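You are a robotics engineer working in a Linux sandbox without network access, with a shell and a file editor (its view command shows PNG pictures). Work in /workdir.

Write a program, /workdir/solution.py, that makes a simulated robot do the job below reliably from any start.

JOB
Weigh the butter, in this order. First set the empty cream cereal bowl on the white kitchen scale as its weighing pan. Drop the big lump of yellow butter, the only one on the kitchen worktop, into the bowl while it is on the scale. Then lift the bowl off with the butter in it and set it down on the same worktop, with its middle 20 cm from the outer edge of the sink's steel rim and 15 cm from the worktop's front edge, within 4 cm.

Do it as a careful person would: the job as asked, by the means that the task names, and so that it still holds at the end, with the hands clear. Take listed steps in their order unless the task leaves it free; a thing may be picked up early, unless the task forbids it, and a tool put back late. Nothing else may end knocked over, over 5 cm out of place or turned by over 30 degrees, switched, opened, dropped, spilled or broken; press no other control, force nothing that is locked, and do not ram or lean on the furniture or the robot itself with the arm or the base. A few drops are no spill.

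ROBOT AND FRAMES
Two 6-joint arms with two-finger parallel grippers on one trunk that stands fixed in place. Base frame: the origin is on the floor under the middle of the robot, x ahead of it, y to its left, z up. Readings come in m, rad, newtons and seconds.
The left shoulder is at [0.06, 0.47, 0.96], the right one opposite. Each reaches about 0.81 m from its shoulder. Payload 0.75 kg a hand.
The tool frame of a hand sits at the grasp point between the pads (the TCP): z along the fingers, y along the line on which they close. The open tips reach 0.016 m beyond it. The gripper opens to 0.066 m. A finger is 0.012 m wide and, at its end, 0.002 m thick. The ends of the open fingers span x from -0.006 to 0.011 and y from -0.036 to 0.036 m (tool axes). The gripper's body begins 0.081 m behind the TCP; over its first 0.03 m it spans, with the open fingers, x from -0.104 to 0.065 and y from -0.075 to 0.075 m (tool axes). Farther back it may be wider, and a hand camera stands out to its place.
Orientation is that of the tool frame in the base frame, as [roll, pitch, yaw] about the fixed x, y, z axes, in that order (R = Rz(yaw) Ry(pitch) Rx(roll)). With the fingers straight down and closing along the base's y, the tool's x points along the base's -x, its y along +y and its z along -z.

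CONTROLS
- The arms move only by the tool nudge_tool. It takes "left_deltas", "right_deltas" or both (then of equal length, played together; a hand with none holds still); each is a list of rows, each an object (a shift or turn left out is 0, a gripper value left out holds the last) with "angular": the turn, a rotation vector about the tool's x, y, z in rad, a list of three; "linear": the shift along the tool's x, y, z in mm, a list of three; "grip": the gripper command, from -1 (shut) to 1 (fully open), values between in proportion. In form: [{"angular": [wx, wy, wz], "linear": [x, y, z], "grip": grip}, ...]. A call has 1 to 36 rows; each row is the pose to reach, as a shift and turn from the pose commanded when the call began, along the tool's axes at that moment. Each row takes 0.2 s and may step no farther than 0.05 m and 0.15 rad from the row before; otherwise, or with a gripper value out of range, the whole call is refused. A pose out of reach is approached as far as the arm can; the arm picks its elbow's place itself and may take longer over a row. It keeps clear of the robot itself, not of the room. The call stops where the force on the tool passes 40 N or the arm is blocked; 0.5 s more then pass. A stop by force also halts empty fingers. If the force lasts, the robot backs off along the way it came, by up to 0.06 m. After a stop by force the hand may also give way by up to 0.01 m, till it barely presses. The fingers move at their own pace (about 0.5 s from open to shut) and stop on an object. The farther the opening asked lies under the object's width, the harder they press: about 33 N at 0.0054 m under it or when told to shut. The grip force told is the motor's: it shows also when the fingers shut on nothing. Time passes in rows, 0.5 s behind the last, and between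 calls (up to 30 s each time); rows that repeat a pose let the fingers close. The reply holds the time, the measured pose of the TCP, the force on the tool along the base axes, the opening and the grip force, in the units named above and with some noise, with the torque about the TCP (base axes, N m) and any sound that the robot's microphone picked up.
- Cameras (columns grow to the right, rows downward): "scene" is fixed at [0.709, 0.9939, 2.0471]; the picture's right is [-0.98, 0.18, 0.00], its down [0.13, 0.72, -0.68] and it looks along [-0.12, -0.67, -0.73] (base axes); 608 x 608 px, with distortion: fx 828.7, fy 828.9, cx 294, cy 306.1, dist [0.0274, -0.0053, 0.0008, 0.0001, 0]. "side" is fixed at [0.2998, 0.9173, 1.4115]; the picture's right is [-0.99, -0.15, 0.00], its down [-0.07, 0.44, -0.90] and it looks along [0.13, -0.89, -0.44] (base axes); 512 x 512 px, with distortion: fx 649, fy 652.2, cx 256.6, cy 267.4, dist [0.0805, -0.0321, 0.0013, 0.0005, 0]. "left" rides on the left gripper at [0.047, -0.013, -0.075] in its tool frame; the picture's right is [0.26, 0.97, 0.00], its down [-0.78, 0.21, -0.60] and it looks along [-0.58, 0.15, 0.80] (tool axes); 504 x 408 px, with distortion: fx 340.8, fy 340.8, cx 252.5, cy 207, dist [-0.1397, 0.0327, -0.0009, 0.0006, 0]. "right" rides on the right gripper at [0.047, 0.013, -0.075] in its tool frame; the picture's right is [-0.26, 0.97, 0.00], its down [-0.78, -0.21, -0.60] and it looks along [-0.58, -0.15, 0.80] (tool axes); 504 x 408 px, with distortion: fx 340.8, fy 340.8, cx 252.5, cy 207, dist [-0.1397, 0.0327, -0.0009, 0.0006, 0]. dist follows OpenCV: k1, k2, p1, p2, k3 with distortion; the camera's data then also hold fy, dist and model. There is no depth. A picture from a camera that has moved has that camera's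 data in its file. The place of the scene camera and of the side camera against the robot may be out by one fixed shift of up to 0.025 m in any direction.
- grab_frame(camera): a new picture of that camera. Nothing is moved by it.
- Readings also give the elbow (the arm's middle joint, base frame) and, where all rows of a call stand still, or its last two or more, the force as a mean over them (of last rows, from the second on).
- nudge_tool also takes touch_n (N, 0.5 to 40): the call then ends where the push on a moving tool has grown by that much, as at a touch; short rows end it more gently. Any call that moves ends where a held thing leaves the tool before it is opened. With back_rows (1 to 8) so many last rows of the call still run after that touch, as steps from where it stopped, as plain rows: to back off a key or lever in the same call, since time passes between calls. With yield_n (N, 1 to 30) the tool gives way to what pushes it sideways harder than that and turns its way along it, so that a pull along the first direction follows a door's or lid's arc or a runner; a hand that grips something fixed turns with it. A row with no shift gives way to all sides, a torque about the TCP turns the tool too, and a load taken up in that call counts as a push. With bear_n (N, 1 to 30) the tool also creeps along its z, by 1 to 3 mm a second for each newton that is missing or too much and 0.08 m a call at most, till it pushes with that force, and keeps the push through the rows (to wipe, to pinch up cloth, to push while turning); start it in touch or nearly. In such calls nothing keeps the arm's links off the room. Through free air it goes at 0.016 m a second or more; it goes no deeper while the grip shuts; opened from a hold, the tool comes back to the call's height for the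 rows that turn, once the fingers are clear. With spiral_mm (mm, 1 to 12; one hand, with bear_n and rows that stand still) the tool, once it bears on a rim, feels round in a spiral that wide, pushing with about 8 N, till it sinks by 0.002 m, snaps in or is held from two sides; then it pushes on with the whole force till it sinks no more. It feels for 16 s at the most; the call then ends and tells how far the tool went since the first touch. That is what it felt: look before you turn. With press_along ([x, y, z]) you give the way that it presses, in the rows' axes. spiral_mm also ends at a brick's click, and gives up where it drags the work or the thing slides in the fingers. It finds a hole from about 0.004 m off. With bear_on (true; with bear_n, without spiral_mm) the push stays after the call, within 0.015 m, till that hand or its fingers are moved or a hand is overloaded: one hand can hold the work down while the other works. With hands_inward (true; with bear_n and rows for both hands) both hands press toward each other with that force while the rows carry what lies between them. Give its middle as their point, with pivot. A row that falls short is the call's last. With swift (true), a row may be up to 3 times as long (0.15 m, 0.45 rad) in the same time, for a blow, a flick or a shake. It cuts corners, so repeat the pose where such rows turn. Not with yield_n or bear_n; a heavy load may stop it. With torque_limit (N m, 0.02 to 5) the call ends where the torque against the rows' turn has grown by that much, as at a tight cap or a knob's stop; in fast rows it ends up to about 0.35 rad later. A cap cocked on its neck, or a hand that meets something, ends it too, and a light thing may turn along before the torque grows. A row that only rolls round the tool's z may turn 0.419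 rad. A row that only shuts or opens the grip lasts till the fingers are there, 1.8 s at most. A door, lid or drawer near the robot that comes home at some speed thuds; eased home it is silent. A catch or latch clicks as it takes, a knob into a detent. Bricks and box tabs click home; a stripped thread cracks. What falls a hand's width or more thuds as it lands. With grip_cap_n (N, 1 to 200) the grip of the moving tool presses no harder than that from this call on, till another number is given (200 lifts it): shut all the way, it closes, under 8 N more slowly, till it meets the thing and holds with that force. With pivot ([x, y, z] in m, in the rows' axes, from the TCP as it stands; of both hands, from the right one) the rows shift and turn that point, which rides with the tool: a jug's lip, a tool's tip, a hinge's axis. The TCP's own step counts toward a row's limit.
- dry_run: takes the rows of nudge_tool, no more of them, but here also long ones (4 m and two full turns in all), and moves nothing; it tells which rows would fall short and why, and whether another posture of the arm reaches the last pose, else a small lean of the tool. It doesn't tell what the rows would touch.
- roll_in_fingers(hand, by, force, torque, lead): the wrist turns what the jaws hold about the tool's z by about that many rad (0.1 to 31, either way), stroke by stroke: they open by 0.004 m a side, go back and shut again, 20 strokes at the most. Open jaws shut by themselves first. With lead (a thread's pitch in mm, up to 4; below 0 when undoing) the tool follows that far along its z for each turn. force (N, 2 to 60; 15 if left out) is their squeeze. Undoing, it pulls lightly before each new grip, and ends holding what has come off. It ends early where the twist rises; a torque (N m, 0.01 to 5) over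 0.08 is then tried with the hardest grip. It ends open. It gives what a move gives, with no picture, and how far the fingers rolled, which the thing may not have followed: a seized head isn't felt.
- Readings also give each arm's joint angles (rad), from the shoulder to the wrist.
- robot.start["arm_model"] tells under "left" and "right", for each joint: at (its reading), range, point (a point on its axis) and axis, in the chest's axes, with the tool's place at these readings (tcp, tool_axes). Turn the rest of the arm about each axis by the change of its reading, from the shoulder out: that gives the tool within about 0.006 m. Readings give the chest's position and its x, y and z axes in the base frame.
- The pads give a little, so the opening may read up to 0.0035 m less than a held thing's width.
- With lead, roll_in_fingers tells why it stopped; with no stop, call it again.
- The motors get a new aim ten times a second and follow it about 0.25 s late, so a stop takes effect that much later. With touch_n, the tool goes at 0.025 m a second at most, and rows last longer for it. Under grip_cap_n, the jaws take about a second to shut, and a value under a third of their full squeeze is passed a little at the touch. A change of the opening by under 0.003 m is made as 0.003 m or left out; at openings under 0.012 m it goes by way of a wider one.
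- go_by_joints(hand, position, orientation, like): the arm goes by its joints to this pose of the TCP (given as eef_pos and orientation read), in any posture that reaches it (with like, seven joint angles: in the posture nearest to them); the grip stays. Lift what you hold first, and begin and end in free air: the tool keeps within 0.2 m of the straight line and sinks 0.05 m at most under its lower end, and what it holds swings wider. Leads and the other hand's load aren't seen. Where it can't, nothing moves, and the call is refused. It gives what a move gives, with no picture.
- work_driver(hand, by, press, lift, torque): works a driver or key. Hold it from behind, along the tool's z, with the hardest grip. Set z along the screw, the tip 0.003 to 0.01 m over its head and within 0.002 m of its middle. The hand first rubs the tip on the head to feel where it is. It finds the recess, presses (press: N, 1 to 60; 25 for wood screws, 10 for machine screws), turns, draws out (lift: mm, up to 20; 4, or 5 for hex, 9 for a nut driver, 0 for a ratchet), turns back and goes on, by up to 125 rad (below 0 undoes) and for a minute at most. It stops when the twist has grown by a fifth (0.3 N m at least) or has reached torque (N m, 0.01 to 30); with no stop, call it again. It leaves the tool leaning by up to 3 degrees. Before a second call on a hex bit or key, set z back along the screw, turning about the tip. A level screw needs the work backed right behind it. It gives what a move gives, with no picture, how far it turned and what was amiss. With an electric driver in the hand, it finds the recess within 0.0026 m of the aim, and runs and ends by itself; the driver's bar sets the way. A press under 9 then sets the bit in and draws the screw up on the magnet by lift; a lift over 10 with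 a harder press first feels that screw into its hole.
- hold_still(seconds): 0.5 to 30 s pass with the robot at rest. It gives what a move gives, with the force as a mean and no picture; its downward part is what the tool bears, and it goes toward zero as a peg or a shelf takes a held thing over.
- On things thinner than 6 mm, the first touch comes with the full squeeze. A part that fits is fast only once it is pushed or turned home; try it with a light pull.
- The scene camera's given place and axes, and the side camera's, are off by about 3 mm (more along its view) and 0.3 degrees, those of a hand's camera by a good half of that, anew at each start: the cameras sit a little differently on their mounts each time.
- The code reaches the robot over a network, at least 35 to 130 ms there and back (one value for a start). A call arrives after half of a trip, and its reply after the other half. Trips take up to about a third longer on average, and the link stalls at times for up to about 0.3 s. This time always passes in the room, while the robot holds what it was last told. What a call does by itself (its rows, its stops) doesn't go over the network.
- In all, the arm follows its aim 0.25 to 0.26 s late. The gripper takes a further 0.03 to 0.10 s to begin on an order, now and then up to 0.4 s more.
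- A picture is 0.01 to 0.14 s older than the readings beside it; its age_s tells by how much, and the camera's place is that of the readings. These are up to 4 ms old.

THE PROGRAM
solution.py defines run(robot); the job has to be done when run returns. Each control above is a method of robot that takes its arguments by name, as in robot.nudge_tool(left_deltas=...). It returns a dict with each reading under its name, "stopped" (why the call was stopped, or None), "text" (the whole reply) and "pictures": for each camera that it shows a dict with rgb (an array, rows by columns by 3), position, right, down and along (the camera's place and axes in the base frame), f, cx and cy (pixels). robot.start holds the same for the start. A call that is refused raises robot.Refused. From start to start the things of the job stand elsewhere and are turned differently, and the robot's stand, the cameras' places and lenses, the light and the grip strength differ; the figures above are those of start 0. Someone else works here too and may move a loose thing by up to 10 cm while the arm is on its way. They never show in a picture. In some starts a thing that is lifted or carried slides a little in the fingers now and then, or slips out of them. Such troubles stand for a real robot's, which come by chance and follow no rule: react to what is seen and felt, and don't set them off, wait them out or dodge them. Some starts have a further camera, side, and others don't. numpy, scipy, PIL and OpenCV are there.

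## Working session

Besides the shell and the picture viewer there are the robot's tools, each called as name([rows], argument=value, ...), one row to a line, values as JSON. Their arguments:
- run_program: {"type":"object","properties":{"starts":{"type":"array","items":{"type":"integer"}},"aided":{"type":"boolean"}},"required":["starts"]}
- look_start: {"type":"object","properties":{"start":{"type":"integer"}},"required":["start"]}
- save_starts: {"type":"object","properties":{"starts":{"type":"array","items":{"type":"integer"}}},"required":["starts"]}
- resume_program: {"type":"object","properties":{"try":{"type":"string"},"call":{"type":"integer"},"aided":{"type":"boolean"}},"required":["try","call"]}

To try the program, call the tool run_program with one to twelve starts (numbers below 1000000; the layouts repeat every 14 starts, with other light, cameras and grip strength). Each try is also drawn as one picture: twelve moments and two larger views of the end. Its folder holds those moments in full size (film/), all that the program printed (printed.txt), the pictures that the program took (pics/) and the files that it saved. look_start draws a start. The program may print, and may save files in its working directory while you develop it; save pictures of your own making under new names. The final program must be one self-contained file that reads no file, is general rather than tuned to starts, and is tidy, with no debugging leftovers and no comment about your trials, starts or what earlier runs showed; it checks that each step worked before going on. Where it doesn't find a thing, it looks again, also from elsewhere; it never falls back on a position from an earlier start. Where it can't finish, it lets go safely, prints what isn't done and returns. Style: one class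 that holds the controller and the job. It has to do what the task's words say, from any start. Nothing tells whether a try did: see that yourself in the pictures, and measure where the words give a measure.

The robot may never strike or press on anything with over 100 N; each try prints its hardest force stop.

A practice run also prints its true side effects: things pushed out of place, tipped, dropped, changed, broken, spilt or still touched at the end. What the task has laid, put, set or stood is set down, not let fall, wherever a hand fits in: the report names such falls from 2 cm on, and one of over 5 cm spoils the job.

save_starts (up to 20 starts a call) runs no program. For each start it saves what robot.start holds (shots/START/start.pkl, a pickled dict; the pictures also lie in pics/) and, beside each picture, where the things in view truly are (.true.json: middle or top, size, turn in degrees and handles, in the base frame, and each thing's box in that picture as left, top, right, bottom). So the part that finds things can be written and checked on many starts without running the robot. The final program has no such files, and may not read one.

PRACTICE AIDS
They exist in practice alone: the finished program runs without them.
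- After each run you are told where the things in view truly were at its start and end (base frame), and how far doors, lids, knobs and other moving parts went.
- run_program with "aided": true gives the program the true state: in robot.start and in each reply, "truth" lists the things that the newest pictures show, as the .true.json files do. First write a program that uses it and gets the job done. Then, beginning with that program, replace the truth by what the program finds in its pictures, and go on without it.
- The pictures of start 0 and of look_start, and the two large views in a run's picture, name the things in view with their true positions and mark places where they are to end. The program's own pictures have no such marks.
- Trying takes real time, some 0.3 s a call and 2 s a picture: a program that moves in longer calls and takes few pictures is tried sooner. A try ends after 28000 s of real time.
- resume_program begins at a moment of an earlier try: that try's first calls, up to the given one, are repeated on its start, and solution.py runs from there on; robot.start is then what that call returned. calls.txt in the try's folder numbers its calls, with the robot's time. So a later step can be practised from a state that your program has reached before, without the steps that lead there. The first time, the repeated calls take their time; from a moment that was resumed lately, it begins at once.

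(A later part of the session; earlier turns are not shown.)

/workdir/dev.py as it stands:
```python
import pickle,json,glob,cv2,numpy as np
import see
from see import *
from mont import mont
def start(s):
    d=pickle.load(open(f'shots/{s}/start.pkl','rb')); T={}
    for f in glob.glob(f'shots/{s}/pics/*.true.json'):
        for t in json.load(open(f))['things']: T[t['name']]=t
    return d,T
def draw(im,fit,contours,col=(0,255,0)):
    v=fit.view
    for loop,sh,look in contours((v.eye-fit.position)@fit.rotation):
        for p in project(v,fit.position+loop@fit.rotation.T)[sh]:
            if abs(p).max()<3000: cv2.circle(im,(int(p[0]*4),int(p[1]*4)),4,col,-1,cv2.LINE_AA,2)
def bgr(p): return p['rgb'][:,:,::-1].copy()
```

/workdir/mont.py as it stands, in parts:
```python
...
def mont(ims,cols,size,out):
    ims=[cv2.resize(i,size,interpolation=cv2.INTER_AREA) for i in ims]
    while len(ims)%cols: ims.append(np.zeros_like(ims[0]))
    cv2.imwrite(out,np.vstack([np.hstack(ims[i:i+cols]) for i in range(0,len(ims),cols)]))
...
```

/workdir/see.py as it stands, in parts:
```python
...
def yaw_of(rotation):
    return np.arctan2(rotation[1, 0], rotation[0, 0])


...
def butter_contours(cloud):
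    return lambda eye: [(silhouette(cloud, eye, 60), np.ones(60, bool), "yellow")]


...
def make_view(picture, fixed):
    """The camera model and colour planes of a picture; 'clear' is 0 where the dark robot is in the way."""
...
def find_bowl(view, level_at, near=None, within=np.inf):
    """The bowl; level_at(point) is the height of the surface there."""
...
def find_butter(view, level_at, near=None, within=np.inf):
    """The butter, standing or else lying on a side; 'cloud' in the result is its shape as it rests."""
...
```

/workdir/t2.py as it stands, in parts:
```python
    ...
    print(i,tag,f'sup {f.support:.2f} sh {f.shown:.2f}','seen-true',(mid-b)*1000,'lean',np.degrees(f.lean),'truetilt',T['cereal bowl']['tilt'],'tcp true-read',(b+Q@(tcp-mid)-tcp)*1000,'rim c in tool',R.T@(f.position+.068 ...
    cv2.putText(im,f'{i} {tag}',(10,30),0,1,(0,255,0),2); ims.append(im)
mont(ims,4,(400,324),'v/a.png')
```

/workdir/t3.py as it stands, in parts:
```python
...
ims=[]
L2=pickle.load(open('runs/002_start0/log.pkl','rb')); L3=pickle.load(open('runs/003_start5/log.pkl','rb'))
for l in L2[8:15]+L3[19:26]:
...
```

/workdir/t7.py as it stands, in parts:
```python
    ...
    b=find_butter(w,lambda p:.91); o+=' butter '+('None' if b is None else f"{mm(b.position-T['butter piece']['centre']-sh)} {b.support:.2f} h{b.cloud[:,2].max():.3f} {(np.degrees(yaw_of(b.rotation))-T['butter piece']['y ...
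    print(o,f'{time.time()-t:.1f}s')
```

```bash
cd /workdir && cat p0.py; ls runs/003_start5; cat runs/003_start5/calls.txt | head -120; cat runs/003_start5/printed.txt | head -120
```

```text
import numpy as np, cv2
from scipy.spatial.transform import Rotation as Rot
from scipy.optimize import least_squares
def proj(pic,P):
    A=np.array([pic['right'],pic['down'],pic['along']]); c=(P-pic['position'])@A.T
    x,y=c[...,0]/c[...,2],c[...,1]/c[...,2]; k1,k2,p1,p2,k3=pic['dist']; r=x*x+y*y
    s=1+r*(k1+r*(k2+r*k3))
    return np.stack([pic['f']*(x*s+2*p1*x*y+p2*(r+2*x*x))+pic['cx'],pic['fy']*(y*s+p1*(r+2*y*y)+2*p2*x*y)+pic['cy']],-1)
calls.txt
film
film.png
log.pkl
pics
printed.txt
solution.py
1 4.2 s nudge_tool
2 4.2 s grab_frame
3 5.8 s nudge_tool
4 5.8 s grab_frame
5 7.2 s nudge_tool
6 7.2 s grab_frame
7 8.4 s nudge_tool
8 8.4 s grab_frame
9 9.8 s nudge_tool
10 9.8 s grab_frame
11 11.4 s nudge_tool
12 12.6 s nudge_tool
13 12.6 s grab_frame
14 14.8 s nudge_tool
15 14.8 s grab_frame
16 14.9 s grab_frame
17 18.6 s nudge_tool
18 18.7 s grab_frame
19 18.8 s grab_frame
20 20.7 s nudge_tool
21 20.8 s grab_frame
22 22.3 s nudge_tool
23 22.4 s grab_frame
24 23.7 s nudge_tool
25 23.8 s grab_frame
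26 25.1 s nudge_tool
27 25.2 s grab_frame
28 26.6 s nudge_tool
29 26.6 s grab_frame
30 27.9 s nudge_tool
31 28.0 s grab_frame
32 30.0 s nudge_tool
33 30.0 s grab_frame
34 33.8 s nudge_tool
35 33.8 s grab_frame
36 33.9 s grab_frame
37 36.5 s nudge_tool
38 36.5 s grab_frame
39 38.9 s nudge_tool
40 38.9 s grab_frame
41 40.3 s nudge_tool
42 40.3 s grab_frame
43 41.5 s nudge_tool
44 41.5 s grab_frame
45 42.7 s nudge_tool
46 42.7 s grab_frame
47 43.9 s nudge_tool
48 44.0 s grab_frame
49 45.3 s nudge_tool
50 45.4 s grab_frame
51 48.7 s nudge_tool
52 49.9 s nudge_tool
53 49.9 s grab_frame
54 52.3 s nudge_tool
55 52.3 s grab_frame
56 55.3 s nudge_tool
57 55.3 s grab_frame
58 57.3 s nudge_tool
59 57.3 s grab_frame
60 57.4 s grab_frame
61 59.6 s nudge_tool
62 59.6 s grab_frame
63 59.7 s grab_frame
64 61.0 s nudge_tool
65 61.1 s grab_frame
66 63.0 s nudge_tool
67 63.1 s grab_frame
68 66.8 s nudge_tool
69 67.0 s grab_frame
70 70.3 s nudge_tool
71 70.4 s grab_frame
72 72.0 s nudge_tool
73 72.0 s grab_frame
74 73.2 s nudge_tool
75 73.2 s grab_frame
76 74.4 s nudge_tool
77 74.4 s grab_frame
78 75.8 s nudge_tool
79 75.8 s grab_frame
80 77.2 s nudge_tool
81 78.3 s nudge_tool
82 78.4 s grab_frame
83 79.3 s nudge_tool
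84 79.4 s grab_frame
85 79.5 s grab_frame
86 82.7 s nudge_tool
87 82.7 s grab_frame
88 82.8 s grab_frame
89 85.3 s nudge_tool
90 85.4 s grab_frame
91 86.9 s nudge_tool
92 87.0 s grab_frame
93 88.3 s nudge_tool
94 88.4 s grab_frame
95 89.8 s nudge_tool
96 89.8 s grab_frame
97 91.2 s nudge_tool
98 91.3 s grab_frame
99 93.0 s nudge_tool
100 93.1 s grab_frame
101 94.8 s nudge_tool
102 94.9 s grab_frame
103 98.5 s nudge_tool
104 98.5 s grab_frame
105 98.5 s grab_frame
tilt 36
pre0.13 left err [0.5 0.5 3.2] deg [-0.6 -0.1 -0.1] F [4.45, -2.95, 6.25] 0.0502 0.1 None 4.2 q3 1.808
    pre0.13 left [('cereal bowl', [0.598, 0.248, 0.944], 0), ('butter piece', [0.451, -0.18, 0.939], 0)]
pre0.07 left err [-1.4  1.7  3.5] deg [-0.6 -0.1  0. ] F [-2.94, 1.67, 3.72] 0.0502 0.1 None 5.8 q3 1.815
    pre0.07 left [('cereal bowl', [0.542, 0.262, 0.944], 0), ('butter piece', [0.451, -0.18, 0.939], 0)]
pre0.04 left err [ 1.2  2.2 -8.2] deg [0.  1.5 0.1] F [14.05, -5.32, 0.81] 0.0502 0.1 None 7.2 q3 2.009
    pre0.04 left [('cereal bowl', [0.542, 0.262, 0.944], 0), ('butter piece', [0.451, -0.18, 0.939], 0)]
pre0.04 left err [ 0.6  2.2 -8. ] deg [0.  1.5 0. ] F [14.32, -5.24, 1.12] 0.0502 0.1 None 8.4 q3 2.011
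    pre0.04 left [('cereal bowl', [0.542, 0.262, 0.944], 0), ('butter piece', [0.451, -0.18, 0.939], 0)]
pre0 left err [-3.   2.6  0.5] deg [-0.3  0.7 -0.1] F [-11.53, 5.63, -0.7] 0.0502 0.1 None 9.8 q3 1.997
    pre0 left [('cereal bowl', [0.542, 0.262, 0.944], 0), ('butter piece', [0.451, -0.18, 0.939], 0)]
shut left err [-2.6  1.1 -1.3] deg [-0.1  0.7  0. ] F [-8.09, 4.12, 0.33] 0.0091 20.4 None 11.4 q3 1.997
shut left err [-2.6  1.  -1.3] deg [-0.1  0.7  0. ] F [-6.36, 3.07, -0.02] 0.0091 21.3 None 12.6 q3 1.997
    shut left [('cereal bowl', [0.547, 0.267, 0.953], 11), ('butter piece', [0.451, -0.18, 0.939], 0)]
lift left err [ -3.5   1.3 -20.9] deg [0.8 2.8 0. ] F [1.57, -0.62, -13.42] 0.0091 21.0 None 14.8 q3 1.897
    lift left [('cereal bowl', [0.547, 0.268, 0.984], 8), ('butter piece', [0.451, -0.18, 0.939], 0)]
    lift scene [('cereal bowl', [0.547, 0.268, 0.984], 8), ('butter piece', [0.451, -0.18, 0.939], 0)]
carry left err [ 1.4  2.4 -7.6] deg [0.7 1.3 0.3] F [-21.87, 19.24, -10.02] 0.0095 20.8 None 18.6 q3 0.463
    carry left [('cereal bowl', [0.629, -0.013, 0.998], 10), ('butter piece', [0.451, -0.18, 0.939], 0)]
    carry scene [('cereal bowl', [0.629, -0.013, 0.998], 10), ('butter piece', [0.451, -0.18, 0.939], 0)]
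down0.015 left err [  2.3   1.2 -18.7] deg [1.1 1.7 0.3] F [26.93, -22.21, 7.42] 0.0091 20.6 None 20.7 q3 0.592
    down0.015 left [('cereal bowl', [0.63, -0.015, 0.967], 10), ('butter piece', [0.451, -0.18, 0.939], 0)]
down0.005 left err [ 2.8  0.8 -9.5] deg [0.5 1.  0.3] F [23.63, -19.21, 9.46] 0.0091 21.2 None 22.3 q3 0.641
    down0.005 left [('cereal bowl', [0.63, -0.015, 0.968], 11), ('butter piece', [0.451, -0.18, 0.939], 0)]
down0 left err [ 3.1  0.3 -5. ] deg [0.2 0.7 0.2] F [21.74, -18.75, 10.84] 0.0091 21.2 None 23.7 q3 0.654
    down0 left [('cereal bowl', [0.631, -0.016, 0.968], 11), ('butter piece', [0.451, -0.18, 0.939], 0)]
down-0.005 left err [ 3.1  0.2 -0.5] deg [0.  0.3 0.2] F [19.91, -17.18, 11.83] 0.0091 21.3 None 25.1 q3 0.675
    down-0.005 left [('cereal bowl', [0.631, -0.016, 0.968], 12), ('butter piece', [0.451, -0.18, 0.939], 0)]
down-0.01 left err [3.1 0.1 4.5] deg [-0.3 -0.   0.2] F [19.25, -15.91, 12.97] 0.0091 20.8 None 26.6 q3 0.693
    down-0.01 left [('cereal bowl', [0.631, -0.016, 0.968], 12), ('butter piece', [0.451, -0.18, 0.939], 0)]
open left err [ 1.1 -0.3 -4.3] deg [0.2 0.4 0.2] F [13.68, -11.45, 7.48] 0.0498 1.0 None 27.9 q3 0.716
    open left [('cereal bowl', [0.637, -0.021, 0.962], 1), ('butter piece', [0.451, -0.18, 0.939], 0)]
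back left err [  3.4  -2.4 -19.3] deg [1.1 1.5 0.2] F [19.43, -17.81, 4.81] 0.0494 0.1 None 30.0 q3 0.997
    back left [('cereal bowl', [0.622, -0.009, 0.962], 0), ('butter piece', [0.451, -0.18, 0.939], 0)]
home left err [ 3.5 -2.1 -4.8] deg [ 0.2  0.6 -0.3] F [12.72, -8.97, 9.22] 0.0661 0.1 None 33.8 q3 1.325
    home left [('cereal bowl', [0.622, -0.009, 0.962], 0), ('butter piece', [0.451, -0.18, 0.939], 0)]
    home scene [('cereal bowl', [0.622, -0.009, 0.962], 0), ('butter piece', [0.451, -0.18, 0.939], 0)]
blook right err [-0.3 -0.7 -2. ] deg [-0.3  0.  -0.3] F [-11.02, -8.52, -8.71] 0.0661 0.1 None 36.5 q3 1.407
    blook right [('cereal bowl', [0.622, -0.009, 0.962], 0), ('butter piece', [0.451, -0.18, 0.939], 0)]
b0.12 right err [ 0.5  0.2 -2.1] deg [-0.5  0.2  0.2] F [-18.8, -14.68, -11.85] 0.0661 0.1 None 38.9 q3 0.853
    b0.12 right [('cereal bowl', [0.622, -0.009, 0.962], 0), ('butter piece', [0.451, -0.18, 0.939], 0)]
b0.08 right err [ 3.1  2.  -9.7] deg [-1.   0.9  0.2] F [14.49, 11.1, 6.49] 0.0661 0.1 None 40.3 q3 1.018
    b0.08 right [('cereal bowl', [0.622, -0.009, 0.962], 0), ('butter piece', [0.451, -0.18, 0.939], 0)]
b0.06 right err [  2.1   1.3 -12.3] deg [-1.2  1.2  0.1] F [17.98, 13.52, 5.14] 0.0661 0.0 None 41.5 q3 1.094
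    b0.06 right [('cereal bowl', [0.622, -0.009, 0.962], 0), ('butter piece', [0.451, -0.18, 0.939], 0)]
b0.06 right err [  2.    1.1 -12.3] deg [-1.2  1.2  0.1] F [17.94, 13.35, 5.28] 0.0661 0.1 None 42.7 q3 1.096
    b0.06 right [('cereal bowl', [0.622, -0.009, 0.962], 0), ('butter piece', [0.451, -0.18, 0.939], 0)]
b0.04 right err [ 1.9  1.  -9.9] deg [-1.   1.   0.1] F [16.08, 10.93, 4.78] 0.0661 0.1 None 43.9 q3 1.155
    b0.04 right [('cereal bowl', [0.622, -0.009, 0.962], 0), ('butter piece', [0.451, -0.18, 0.939], 0)]
b0.0 right err [ 0.9  0.3 -2.6] deg [-0.5  0.2  0.1] F [8.15, 5.88, 4.67] 0.0661 0.0 None 45.3 q3 1.267
    b0.0 right [('cereal bowl', [0.622, -0.009, 0.962], 0), ('butter piece', [0.451, -0.18, 0.939], 0)]
shut right err [ 0.8 -0.1 -3.3] deg [-0.6  0.3  0.1] F [4.99, 3.35, 3.44] 0.0338 4.4 None 48.7 q3 1.269
shut right err [ 0.8 -0.1 -3.3] deg [-0.6  0.3  0.1] F [3.46, 1.99, 3.06] 0.0338 4.4 None 49.9 q3 1.269
    bshut right [('cereal bowl', [0.622, -0.009, 0.962], 0), ('butter piece', [0.451, -0.179, 0.939], 0)]
lift right err [  0.3   0.3 -11.9] deg [-1.2  1.2  0.1] F [-9.61, -7.29, -9.86] 0.0338 4.6 None 52.3 q3 0.96
    blift right [('cereal bowl', [0.622, -0.009, 0.962], 0), ('butter piece', [0.45, -0.179, 1.03], 1)]
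tilt 52
near right err [ 0.5  3.1 -2.9] deg [-0.9  0.4  0. ] F [4.14, 4.66, 4.88] 0.0338 4.7 None 55.3 q3 1.203
    near right [('cereal bowl', [0.622, -0.009, 0.962], 0), ('butter piece', [0.553, -0.064, 1.055], 52)]
over right err [-0.1  1.  -8.2] deg [-1.1  0.5  0. ] F [-24.95, -19.63, -8.85] 0.0338 4.2 None 57.3 q3 0.513
    over right [('cereal bowl', [0.622, -0.009, 0.962], 0), ('butter piece', [0.614, -0.015, 1.04], 52)]
    over scene [('cereal bowl', [0.622, -0.009, 0.962], 0), ('butter piece', [0.614, -0.015, 1.04], 52)]
in right err [ 2.6  0.  -4.2] deg [-1.  -0.3  0.3] F [19.83, 16.01, 10.52] 0.0338 4.6 None 59.6 q3 0.754
    in right [('cereal bowl', [0.622, -0.01, 0.963], 2), ('butter piece', [0.617, -0.017, 0.989], 53)]
    in scene [('cereal bowl', [0.622, -0.01, 0.963], 2), ('butter piece', [0.617, -0.017, 0.989], 53)]
open right err [ 1.6  0.8 -5.3] deg [-1.  -0.2  0.3] F [15.16, 12.65, 7.61] 0.0597 0.1 None 61.0 q3 0.757
    bopen right [('cereal bowl', [0.62, -0.012, 0.964], 3), ('butter piece', [0.604, -0.036, 0.964], 92)]
out right err [  4.4   4.  -25.2] deg [-1.9  1.1  0.2] F [20.22, 16.23, 1.95] 0.0597 0.1 None 63.0 q3 1.08
    out right [('cereal bowl', [0.622, -0.013, 0.962], 0), ('butter piece', [0.604, -0.035, 0.963], 91)]
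home right err [ 3.3  3.5 -1. ] deg [-0.1  0.3  0.1] F [11.18, 6.67, 9.07] 0.0657 0.1 None 66.8 q3 1.489
    home scene [('cereal bowl', [0.622, -0.013, 0.962], 0), ('butter piece', [0.604, -0.035, 0.963], 91)]
tilt 27
pre0.13 left err [-8.1  8.1  4.6] deg [-0.3  0.7  3.6] F None 0.0502 0.1 None 70.3 q3 0.312
    pre0.13 left [('cereal bowl', [0.622, -0.013, 0.962], 0), ('butter piece', [0.604, -0.035, 0.963], 91)]
pre0.07 left err [-7.9  9.   5.2] deg [-0.2  0.8  3.5] F [-0.86, -0.16, 4.73] 0.0502 0.0 None 72.0 q3 0.38
    pre0.07 left [('cereal bowl', [0.622, -0.013, 0.962], 0), ('butter piece', [0.604, -0.035, 0.963], 91)]
pre0.04 left err [-8.4  8.8 -6.5] deg [0.3 1.6 3.4] F [-6.66, 5.26, -0.25] 0.0502 0.2 None 73.2 q3 0.396
    pre0.04 left [('cereal bowl', [0.622, -0.013, 0.962], 0), ('butter piece', [0.604, -0.035, 0.963], 91)]
pre0.04 left err [-8.2  9.  -6.7] deg [0.3 1.6 3.4] F [4.84, -5.0, 3.77] 0.0502 0.0 None 74.4 q3 0.396
    pre0.04 left [('cereal bowl', [0.622, -0.013, 0.962], 0), ('butter piece', [0.604, -0.035, 0.963], 91)]
pre0 left err [-11.2  11.5   1.6] deg [0.  1.3 3.3] F [-9.73, 7.17, 0.52] 0.0502 0.2 None 75.8 q3 0.257
    pre0 left [('cereal bowl', [0.622, -0.012, 0.962], 0), ('butter piece', [0.604, -0.034, 0.963], 91)]
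shut left err [-10.9   9.4   4.2] deg [-0.6  1.   3. ] F [-5.29, 3.69, 2.37] 0.0099 20.7 None 77.2 q3 0.26
shut left err [-10.8   9.4   4.2] deg [-0.6  0.9  3. ] F [-4.46, 2.89, 2.94] 0.0099 20.5 None 78.3 q3 0.26
    shut left [('cereal bowl', [0.622, 0.007, 0.966], 8), ('butter piece', [0.613, 0.021, 0.96], 103)]
lift left err [-10.8   9.5 -30.8] deg [-0.6  0.9  3. ] F None 0.0099 21.1 None 79.3 q3 0.26
    lift left [('cereal bowl', [0.622, 0.007, 0.966], 8), ('butter piece', [0.613, 0.021, 0.96], 103)]
    lift scene [('cereal bowl', [0.622, 0.007, 0.966], 8), ('butter piece', [0.613, 0.021, 0.96], 103)]
carry left err [-20.7   3.  -47.9] deg [0.9 2.7 3.1] F [14.74, -10.97, -0.78] 0.0099 20.9 None 82.7 q3 1.766
    carry left [('cereal bowl', [0.521, 0.192, 0.946], 3), ('butter piece', [0.51, 0.204, 0.941], 102)]
    carry scene [('cereal bowl', [0.521, 0.192, 0.946], 3), ('butter piece', [0.51, 0.204, 0.941], 102)]
down0.015 left err [-19.4   2.2 -18.6] deg [-1.3 -0.4  3. ] F [1.8, -2.19, 16.27] 0.0103 21.4 None 85.3 q3 1.838
    down0.015 left [('cereal bowl', [0.523, 0.192, 0.951], 13), ('butter piece', [0.513, 0.205, 0.943], 109)]
down0.005 left err [-17.9   1.5 -12.6] deg [-1.7 -1.1  2.9] F [-2.6, 0.0, 18.44] 0.011 20.5 None 86.9 q3 1.852
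    down0.005 left [('cereal bowl', [0.524, 0.193, 0.953], 18), ('butter piece', [0.514, 0.205, 0.944], 112)]
down0 left err [-19.1   1.9 -17.1] deg [-1.4 -0.5  3. ] F [-0.6, -0.39, 15.66] 0.0129 21.0 None 88.3 q3 1.864
    down0 left [('cereal bowl', [0.519, 0.196, 0.957], 31), ('butter piece', [0.502, 0.213, 0.941], 102)]
down-0.005 left err [-18.2   1.6 -14.1] deg [-1.6 -0.9  2.9] F [-2.22, -0.1, 17.29] 0.0133 21.3 None 89.8 q3 1.871
    down-0.005 left [('cereal bowl', [0.519, 0.196, 0.957], 33), ('butter piece', [0.502, 0.212, 0.941], 103)]
down-0.01 left err [-17.2   1.4  -9.7] deg [-1.9 -1.4  3. ] F [-1.16, 0.19, 20.23] 0.0133 20.9 None 91.2 q3 1.876
    down-0.01 left [('cereal bowl', [0.52, 0.195, 0.957], 34), ('butter piece', [0.503, 0.212, 0.941], 103)]
open left err [-16.2   0.7  -7.5] deg [-2.  -1.8  3. ] F [-0.3, 0.49, 0.02] 0.0502 1.5 None 93.0 q3 1.874
    open left [('cereal bowl', [0.537, 0.187, 0.949], 8), ('butter piece', [0.528, 0.192, 0.938], 94)]
back left err [-24.5   7.4 -46. ] deg [-1.2 -0.8  3.3] F [6.32, -3.47, -4.46] 0.0494 0.0 None 94.8 q3 1.955
    back left [('cereal bowl', [0.509, 0.201, 0.944], 0), ('butter piece', [0.5, 0.207, 0.935], 94)]
home left err [-31.2   3.  -48.8] deg [-1.3 -1.2  2.7] F [1.04, -2.33, -7.19] 0.0661 0.1 None 98.5 q3 1.653
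    home left [('cereal bowl', [0.509, 0.201, 0.944], 0), ('butter piece', [0.5, 0.207, 0.935], 94)]
    home scene [('cereal bowl', [0.509, 0.201, 0.944], 0), ('butter piece', [0.5, 0.207, 0.935], 94)]
```

View /workdir/start0/pics/000_scene.png

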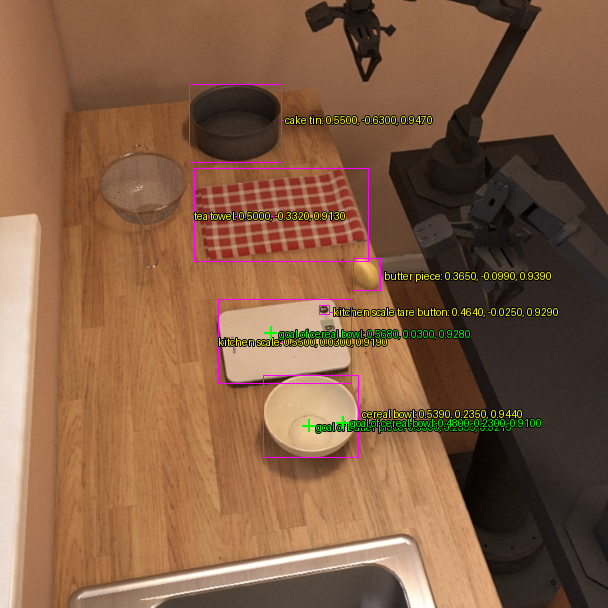

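```bash
cd /workdir && cat runs/003_start5/solution.py; echo -----; cat runs/004_start1/solution.py | sed -n 1,200p | tail -90; python3 -c "
import pickle,json
d=pickle.load(open('shots/0/start.pkl','rb'))
print(d.keys()); print(json.dumps(d['arm_model']['left'])); print(d['text'][:1500])
"
```

```text
import numpy as np, pickle
from scipy.spatial.transform import Rotation as Rot
Z=np.array([0,0,1.])
SH={'left':np.array([.06,.47,.96]),'right':np.array([.06,-.47,.96])}
def run(robot):
    log=[]; last=dict(robot.start); T={}
    def upd(r):
        last.update(r)
        for t in r.get('truth',[]): T[t['name']]=t
    upd(robot.start)
    cmd={h:(np.array(last[h+'_eef_pos']),Rot.from_euler('xyz',last[h+'_orientation'])) for h in SH}
    def move(h,p,R,grip=None,tag='',step=.03,**kw):
        p0,R0=cmd[h]
        d=R0.inv().apply(p-p0); w=(R0.inv()*R).as_rotvec()
        n=int(max(np.linalg.norm(d)/step,np.linalg.norm(w)/.13))+1
        rows=[dict(linear=list(d*1000*(i+1)/n),angular=list(w*(i+1)/n)) for i in range(n)]
        rows+= [rows[-1]]*2
        if grip is not None: rows=[dict(r,grip=grip) for r in rows]
        r=robot.nudge_tool(**{h+'_deltas':rows},**kw); cmd[h]=(p,R); upd(r)
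        pm=np.array(r[h+'_eef_pos']); Rm=Rot.from_euler('xyz',r[h+'_orientation'])
        print(tag,h,'err',np.round((pm-p)*1000,1),'deg',np.round(np.degrees((Rm*R.inv()).as_rotvec()),1),'F',r.get(h+'_mean force'),r[h+'_opening'],r[h+'_grasp_force'],r['stopped'],r['time'], 'q3',r[h+'_joint angles'][3])
        if r['stopped']: cmd[h]=(pm,Rm); print(r['text'][:400])
        return r
    def shot(c,tag):
        r=robot.grab_frame(camera=c); upd(r); log.append((tag,c,r,dict(last,pictures=None),dict(T)))
        print('   ',tag,c,[(n,T[n]['centre'],T[n]['tilt']) for n in('cereal bowl','butter piece')]); return r
    def pose(u,t,roll):
        z=np.sin(t)*u-np.cos(t)*Z; x=-np.cos(t)*u-np.sin(t)*Z; y=np.cross(z,x)
        return Rot.from_matrix(np.c_[x,y,z])*Rot.from_rotvec([0,0,roll])
    def rad(h,b):
        u=b-SH[h]; u[2]=0; return u/np.linalg.norm(u)
    pan=np.array(T['kitchen scale pan']['top'])
    def tiltfor(h,p):
        u=rad(h,p)
        for t in range(0,60):
            w=p-.2*pose(u,np.radians(t),0).apply(Z)-SH[h]
            if np.linalg.norm(w)<.598: break
        return t
    def bowl_to(dst):
        t=max(27,tiltfor('left',dst+.085*Z-.068*rad('left',dst)))
        def g(foot):
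            u=rad('left',foot); return foot-.066*u+.05*Z, pose(u,np.radians(t),np.pi/2)
        def foot():
            b=np.array(T['cereal bowl']['centre']); return b-.034*Z
        print('tilt',t)
        for d in (.13,.07,.04,.04,0):
            p,R=g(foot()); move('left',p-d*R.apply(Z),R,grip=.5,tag=f'pre{d}'); shot('left',f'pre{d}')
        move('left',p,R,grip=-1,tag='shut',grip_cap_n=200); move('left',p,R,tag='shut'); shot('left','shut')
        z=max(p[2]-.05,dst[2])+.035
        f=foot(); f[2]=z
        move('left',*g(np.r_[(p+.066*rad('left',p))[:2],z]),tag='lift',step=.01); shot('left','lift'); shot('scene','lift')
        move('left',*g(np.r_[dst[:2],z]),tag='carry',step=.02); shot('left','carry'); shot('scene','carry')
        for dz in (.015,.005,0,-.005,-.01):
            p,R=g(dst+dz*Z); move('left',p,R,tag=f'down{dz}',step=.005); shot('left',f'down{dz}')
        move('left',p,R,grip=.5,tag='open'); shot('left','open')
        move('left',p-.12*R.apply(Z),R,tag='back'); shot('left','back')
        h=np.array([.33,.3,1.16]); move('left',h,pose(rad('left',h),0,0),grip=1,tag='home'); shot('left','home'); shot('scene','home')
    bowl_to(pan)
    h='right'
    def bg():
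        b=np.array(T['butter piece']['centre']); u=rad(h,b)
        t=tiltfor(h,b+.05*Z); R=pose(u,np.radians(t),0)
        a=np.radians(T['butter piece']['yaw']); n=np.array([np.cos(a),np.sin(a),0]); n=R.inv().apply(n)
        roll=(np.arctan2(n[1],n[0])-np.pi/2+np.pi/2)%np.pi-np.pi/2
        return b,R*Rot.from_rotvec([0,0,roll])
    b,R=bg(); u=rad(h,b); move(h,b-.12*u+.16*Z,pose(u,0,0),tag='blook'); shot(h,'blook')
    for d in (.12,.08,.06,.06,.04,.0):
        b,R=bg(); move(h,b+.003*Z-d*R.apply(Z),R,tag=f'b{d}'); shot(h,f'b{d}')
    move(h,b+.003*Z,R,grip=-1,tag='shut',grip_cap_n=6); move(h,b+.003*Z,R,tag='shut'); shot(h,'bshut')
    move(h,b+.003*Z-.1*R.apply(Z),R,tag='lift',step=.015); shot(h,'blift')
    c=np.array(T['cereal bowl']['centre'])+.034*Z; u=rad(h,c); c=c-.01*u
    t=tiltfor(h,c+.05*Z); print('tilt',t); R=pose(u,np.radians(t),0)
    move(h,c+.06*Z-.08*u,R,tag='near',step=.02); shot(h,'near')
    move(h,c+.05*Z,R,tag='over',step=.02); shot(h,'over'); shot('scene','over')
    move(h,c-.005*Z,R,tag='in',step=.01); shot(h,'in'); shot('scene','in')
    move(h,c-.005*Z,R,grip=.8,tag='open'); shot(h,'bopen')
    move(h,c+.06*Z-.06*u,R,tag='out',step=.02); shot(h,'out')
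    p=np.array([.3,-.35,1.16]); move(h,p,pose(rad(h,p),0,0),tag='home',grip=1); shot('scene','home')
    bowl_to(np.array([pan[0]-.088,pan[1]+.2,.91]))
    pickle.dump(log,open('log.pkl','wb'))
-----
        twice = 2 * np.arctan2(-along[:, 0], along[:, 1])
        cells = np.round(outline[:, :2] / CELL).astype(int)
        half = np.abs(cells).max()
        score = 0
        for field, part in zip(fields, (np.cos(twice), np.sin(twice))):
            kernel = np.zeros((2 * half + 1, 2 * half + 1), np.float32)
            np.add.at(kernel, tuple((cells + half).T), part / len(outline))
            score = score + cv2.filter2D(field, -1, kernel, borderType=cv2.BORDER_CONSTANT)
        scores.append(score)
    return np.array(scores)


def resample(loop, count):
    loop = np.vstack([loop, loop[:1]])
    way = np.r_[0, np.cumsum(np.linalg.norm(np.diff(loop, axis=0), axis=1))]
    at = np.linspace(0, way[-1], count, endpoint=False)
    return np.stack([np.interp(at, way, axis) for axis in loop.T], -1)


def silhouette(cloud, eye, count):
    """The outline of a convex cloud of points as seen from the eye."""
    ahead = unit(cloud.mean(0) - eye)
    side = unit(np.cross(ahead, [0.36, 0.48, 0.8]))
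    rays = cloud - eye
    flat = rays @ np.c_[side, np.cross(ahead, side)] / np.maximum(rays @ ahead, 1e-3)[:, None]
    return resample(cloud[cv2.convexHull(flat.astype(np.float32), returnPoints=False)[:, 0]], count)


def scale_outline():
    arc = circle(SCALE_CORNER, SCALE_HEIGHT - 0.001, 32)
    inset = np.array([SCALE_LENGTH / 2 - SCALE_CORNER, SCALE_WIDTH / 2 - SCALE_CORNER, 0])
    return resample(arc + np.sign(arc + 1e-9) * inset, 120)


def butter_cloud(shape=(0.42, 4.0, 2.2, 2.3)):
    belly, blunt_y, blunt_x, square = shape
    layers = []
    for level in 1 - np.linspace(1, 0.03, 14) ** 1.6:
        rise = abs(level - belly) / (1 - belly)
        girth = [(1 - rise ** p) ** (1 / p) for p in (blunt_x, blunt_y)]
        ring = circle(1, 0, 28)[:, :2]
        ring = np.sign(ring) * np.abs(ring) ** (2 / square) * girth / 2
        layers.append(np.c_[ring, np.full(len(ring), level)] * BUTTER_SIZE)
    return np.vstack(layers)


BOWL_CLOUD = np.vstack([circle(r, z, 48) for r, z in BOWL_WALL])
BOWL_RIM = circle(BOWL_RADIUS, BOWL_HEIGHT - 0.0015)
SCALE_OUTLINE = scale_outline()
BUTTER_CLOUD = butter_cloud()


def bowl_contours(eye):
    """The bowl's lines seen from the eye, each as (closed loop, which of its points show, look)."""
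    wall = silhouette(BOWL_CLOUD, eye, 72)
    ring = circle(*BOWL_RING, 36)
    through = ring + (eye - ring) * (BOWL_HEIGHT - BOWL_RING[1]) / max(eye[2] - BOWL_RING[1], 1e-3)
    return [(BOWL_RIM, np.ones(len(BOWL_RIM), bool), "edge"),
            (wall, wall[:, 2] < BOWL_HEIGHT - 0.012, "edge"),
            (ring, np.hypot(*through[:, :2].T) < BOWL_RADIUS - 0.008, "groove")]


def scale_contours(eye):
    return [(SCALE_OUTLINE, np.ones(len(SCALE_OUTLINE), bool), "pale")]


def butter_contours(eye):
    return [(silhouette(BUTTER_CLOUD, eye, 60), np.ones(60, bool), "yellow")]


def edge_strength(profiles, look):
    """How much each place of colour profiles, taken outward across a contour, has the look of that contour."""
    if look == "groove":
        light = profiles[..., 0]
        return np.minimum(np.roll(light, 3, 1) - light, np.roll(light, -3, 1) - light) * 6
    drop = np.roll(profiles, 2, 1) - np.roll(profiles, -2, 1)
    if look == "yellow":
        return drop @ YELLOW * 2.5
    if look == "pale":
        return drop @ np.array([0.7, 1.0, 1.0], np.float32)
    return np.linalg.norm(drop * EDGE_WEIGHTS, axis=-1) * np.where(drop[..., 0] + 2 * drop[..., 1] > -0.05, 1, 0.5)


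def fit_model(view, contours, position, turn, level=None, reach=0.012, lean=None, tilt=None):
    """Pull a model's contours onto the picture's edges, from a first pose that is within 'reach'.

    'level' is the height of the surface that the thing stands on, None when that isn't known. A hand
    camera is read some degrees wrong, so the room may seem to lean: 'up' in the result is its true
    upward direction. 'support' is the share of the visible contour that lies on edges, 'shown' the
    share that is visible.
dict_keys(['stopped', 'text', 'time', 'left_eef_pos', 'left_orientation', 'left_wrist_force', 'left_ft_torque', 'left_opening', 'left_grasp_force', 'left_joint angles', 'left_elbow', 'right_eef_pos', 'right_orientation', 'right_wrist_force', 'right_ft_torque', 'right_opening', 'right_grasp_force', 'right_joint angles', 'right_elbow', 'chest position', 'chest axes', 'pictures', 'arm_model'])
{"at": [0.85486, 0.03089, 0.0, 1.08629, -0.0007, 2.03575, 0.85242], "range": [[-3.05433, 3.05433], [-1.81514, 1.22173], [0.0, 0.0], [0.03491, 3.10669], [-3.05433, 3.05433], [-1.8326, 2.19911], [-3.05433, 3.05433]], "point": [[0.06, 0.47, -0.048], [0.06, 0.47, 0.0], [0.06, 0.47, 0.0], [0.1051, 0.4181, 0.298], [0.2231, 0.2825, 0.3857], [0.2821, 0.2147, 0.4295], [0.2814, 0.2156, 0.3247]], "axis": [[0.0, 0.0, -1.0], [0.7545, 0.6563, 0.0], [0.0, 0.0, 0.0], [0.7545, 0.6563, 0.0], [-0.59, 0.6782, -0.4382], [0.7543, 0.6566, 0.0006], [0.007, -0.009, 0.9999]], "slides": [false, false, false, false, false, false, false], "tcp": [0.2808, 0.2165, 0.2297], "tool_axes": [[-1.0, 0.0012, 0.0062], [0.0013, 1.0, 0.009], [-0.0062, 0.009, -0.9999]]}
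time: 0.0
left_eef_pos: [0.2808, 0.2165, 1.1896]
left_orientation: [3.132, -0.007, 3.14]
left_wrist_force: [0.0, -0.1, 1.3]
left_ft_torque: [0.03, 0.06, 0.0]
left_opening: 0.0659
left_grasp_force: 0.1
left_joint angles: [0.855, 0.031, 0.0, 1.086, 0.0, 2.035, 0.852]
left_elbow: [0.1051, 0.418, 1.2581]
right_eef_pos: [0.3003, -0.4698, 1.1584]
right_orientation: [3.14, -0.005, -3.14]
right_wrist_force: [0.3, -0.4, 0.8]
right_ft_torque: [0.02, 0.02, -0.02]
right_opening: 0.0659
right_grasp_force: 0.0
right_joint angles: [0.0, -0.337, 0.0, 1.585, 0.002, 1.901, -0.002]
right_elbow: [0.017, -0.4699, 1.263]
chest position: [0.0001, -0.0, 0.9599]
chest axes: [[1.0, 0.0, 0.0], [0.0, 1.0, 0.0], [0.0, 0.0, 1.0]]
```

View /workdir/runs/003_start5/film.png

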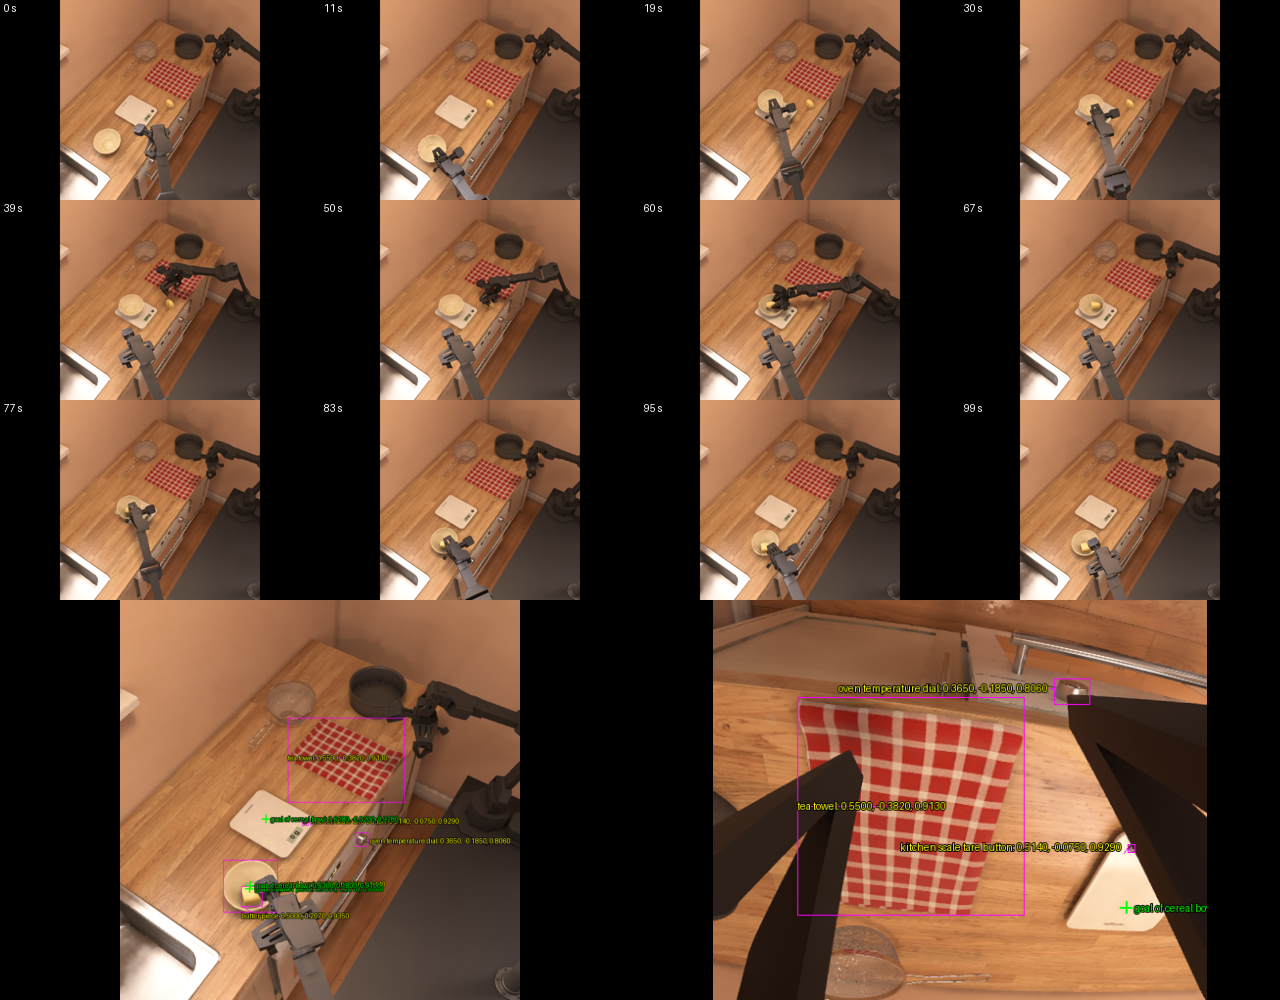

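```bash
cd /workdir && cat > t8.py <<'EOF'
from dev import *
import time
np.set_printoptions(precision=2,suppress=True,linewidth=200)
L=pickle.load(open('runs/003_start5/log.pkl','rb'))
ims=[]
for i,(tag,c,r,st,T) in enumerate(L):
    p=r['pictures'][c]; v=make_view(p,c=='scene'); im=bgr(p)
    bt=np.array(T['cereal bowl']['centre'])-[0,0,.034]; ut=np.array(T['butter piece']['centre'])
    o=f'{i} {tag} {c}'
    t=time.time()
    lev=.928 if bt[2]>.92 else .91
    if (i<5 or 15<=i<=19 or 28<=i<=40 or i>=50):
        f=find_bowl(v,lambda p:lev,bt+[.015,-.015,0],.12)
        if f: draw(im,f,bowl_contours); o+=f' bowl {((f.position-bt)*1000).round()} s{f.support:.2f} sh{f.shown:.2f} lean{np.degrees(f.lean[:2]).round(1)}'
        else: o+=' bowl None'
    if 18<=i<=25:
        f=find_butter(v,lambda p:.91,ut+[.015,-.015,0],.12)
        if f: draw(im,f,butter_contours(f.cloud),(255,0,0)); o+=f' butter {((f.position-ut+[0,0,.029])*1000).round()} s{f.support:.2f} sh{f.shown:.2f} yaw {(np.degrees(yaw_of(f.rotation))-T["butter piece"]["yaw"]+90)%180-90:.0f} lean{np.degrees(f.lean[:2]).round(1)}'
        else: o+=' butter None'
    print(o,f'{time.time()-t:.1f}')
    cv2.putText(im,f'{i} {tag}',(5,25),0,.8,(255,255,255),2)
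    if c!='scene' or i in(18,35): ims.append(im)
mont(ims[:24],6,(330,267),'v/c1.png'); mont(ims[24:],6,(330,267),'v/c2.png')
EOF
cat mont.py; python3 t8.py
```

```text
import pickle,cv2,numpy as np,sys
def mont(ims,cols,size,out):
    ims=[cv2.resize(i,size,interpolation=cv2.INTER_AREA) for i in ims]
    while len(ims)%cols: ims.append(np.zeros_like(ims[0]))
    cv2.imwrite(out,np.vstack([np.hstack(ims[i:i+cols]) for i in range(0,len(ims),cols)]))
if __name__=='__main__':
  for cam in ['scene','side','left','right']:
    ims=[]
    for s in range(20):
        d=pickle.load(open(f'shots/{s}/start.pkl','rb'))
        if cam in d['pictures']:
            im=d['pictures'][cam]['rgb'][:,:,::-1].copy()
            cv2.putText(im,str(s),(10,40),0,1.2,(0,255,0),2)
            ims.append(im)
    if cam=='scene':
        mont(ims[:9],3,(600,600),'v/scene_a.png'); mont(ims[9:18],3,(600,600),'v/scene_b.png')
    else: mont(ims[:16],4,(480,400),f'v/{cam}.png')
0 pre0.13 left bowl [-4.  1. 14.] s0.87 sh0.72 lean[ 0.1 -1.9] 0.3
1 pre0.07 left bowl [-0.  3.  7.] s0.71 sh0.68 lean[-1.4 -2.4] 0.3
2 pre0.04 left bowl [-5.  1.  9.] s0.57 sh0.66 lean[ 1.4 -2.5] 0.3
3 pre0.04 left bowl [-0.  2.  9.] s0.78 sh0.63 lean[ 0.9 -1.9] 0.3
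4 pre0 left bowl [-9. -3. 10.] s0.69 sh0.60 lean[-2.   0.9] 0.3
5 shut left 0.0
6 lift left 0.0
7 lift scene 0.0
8 carry left 0.0
9 carry scene 0.0
10 down0.015 left 0.0
11 down0.005 left 0.0
12 down0 left 0.0
13 down-0.005 left 0.0
14 down-0.01 left 0.0
15 open left bowl [-4. -5.  5.] s0.68 sh0.42 lean[ 0.1 -0.6] 0.3
16 back left bowl [-5. -1. 13.] s0.78 sh0.69 lean[-0.8 -1.9] 0.3
17 home left bowl [-22. -18.  16.] s0.75 sh0.89 lean[-1.8 -0.8] 0.3
18 home scene bowl [ 8. -0.  0.] s0.70 sh1.00 lean[-0.  0.] butter [7. 2. 0.] s0.70 sh1.00 yaw 4 lean[-0. -0.] 0.7
19 blook right bowl [-20.  -1.   1.] s0.80 sh1.00 lean[-1.  -0.3] butter [-9. -3.  8.] s0.76 sh1.00 yaw 2 lean[-1.  -0.9] 0.5
20 b0.12 right butter [-3. -1.  4.] s0.79 sh1.00 yaw 5 lean[-0.9  2.2] 0.2
21 b0.08 right butter [-3. -1.  2.] s0.81 sh1.00 yaw 3 lean[-1.6  2.2] 0.2
22 b0.06 right butter [-3. -0.  2.] s0.80 sh1.00 yaw 1 lean[-1.5  3. ] 0.2
23 b0.06 right butter [-3. -0.  1.] s0.81 sh1.00 yaw 1 lean[-1.5  3.1] 0.2
24 b0.04 right butter [-3. -0. -1.] s0.80 sh1.00 yaw 2 lean[-1.2  2.6] 0.2
25 b0.0 right butter [-3. -0. -3.] s0.78 sh1.00 yaw 0 lean[-1.9  1.5] 0.2
26 bshut right 0.0
27 blift right 0.0
28 near right bowl [-36.  -8.  12.] s0.64 sh0.65 lean[-1.4  2.2] 0.3
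29 over right bowl None 0.3
30 over scene bowl [8. 0. 0.] s0.59 sh0.95 lean[ 0. -0.] 0.2
31 in right bowl None 0.3
32 in scene bowl [ 9. -0. -1.] s0.59 sh0.89 lean[-0. -0.] 0.2
33 bopen right bowl [89. 49. -1.] s0.84 sh0.60 lean[ 0.2 -1.2] 0.3
34 out right bowl [-28.  -5.   5.] s0.78 sh0.59 lean[-3.8  0.7] 0.3
35 home scene bowl [8. 1. 0.] s0.62 sh1.00 lean[-0. -0.] 0.2
36 pre0.13 left bowl [  6. -14.  37.] s0.69 sh0.90 lean[-3.  -3.9] 0.3
37 pre0.07 left bowl [-1. -6.  9.] s0.68 sh0.91 lean[-0.8 -1.7] 0.3
38 pre0.04 left bowl [-3. -5.  7.] s0.72 sh0.66 lean[-0.1 -0.8] 0.3
39 pre0.04 left bowl [-3. -5.  7.] s0.72 sh0.66 lean[-0.  -0.8] 0.3
40 pre0 left bowl [ 0. -7.  9.] s0.78 sh0.53 lean[-0.7 -2.1] 0.3
41 shut left 0.0
42 lift left 0.0
43 lift scene 0.0
44 carry left 0.0
45 carry scene 0.0
46 down0.015 left 0.0
47 down0.005 left 0.0
48 down0 left 0.0
49 down-0.005 left 0.0
50 down-0.01 left bowl None 0.3
51 open left bowl [ -1. -12.  -4.] s0.60 sh0.42 lean[-1.5 -3. ] 0.3
52 back left bowl [-2. -3.  9.] s0.65 sh0.61 lean[-0.1 -2. ] 0.3
53 home left bowl [ -9. -16.  10.] s0.80 sh1.00 lean[-1.6 -1.1] 0.3
54 home scene bowl [10.  0. -0.] s0.69 sh0.96 lean[-0.  0.] 0.2
```

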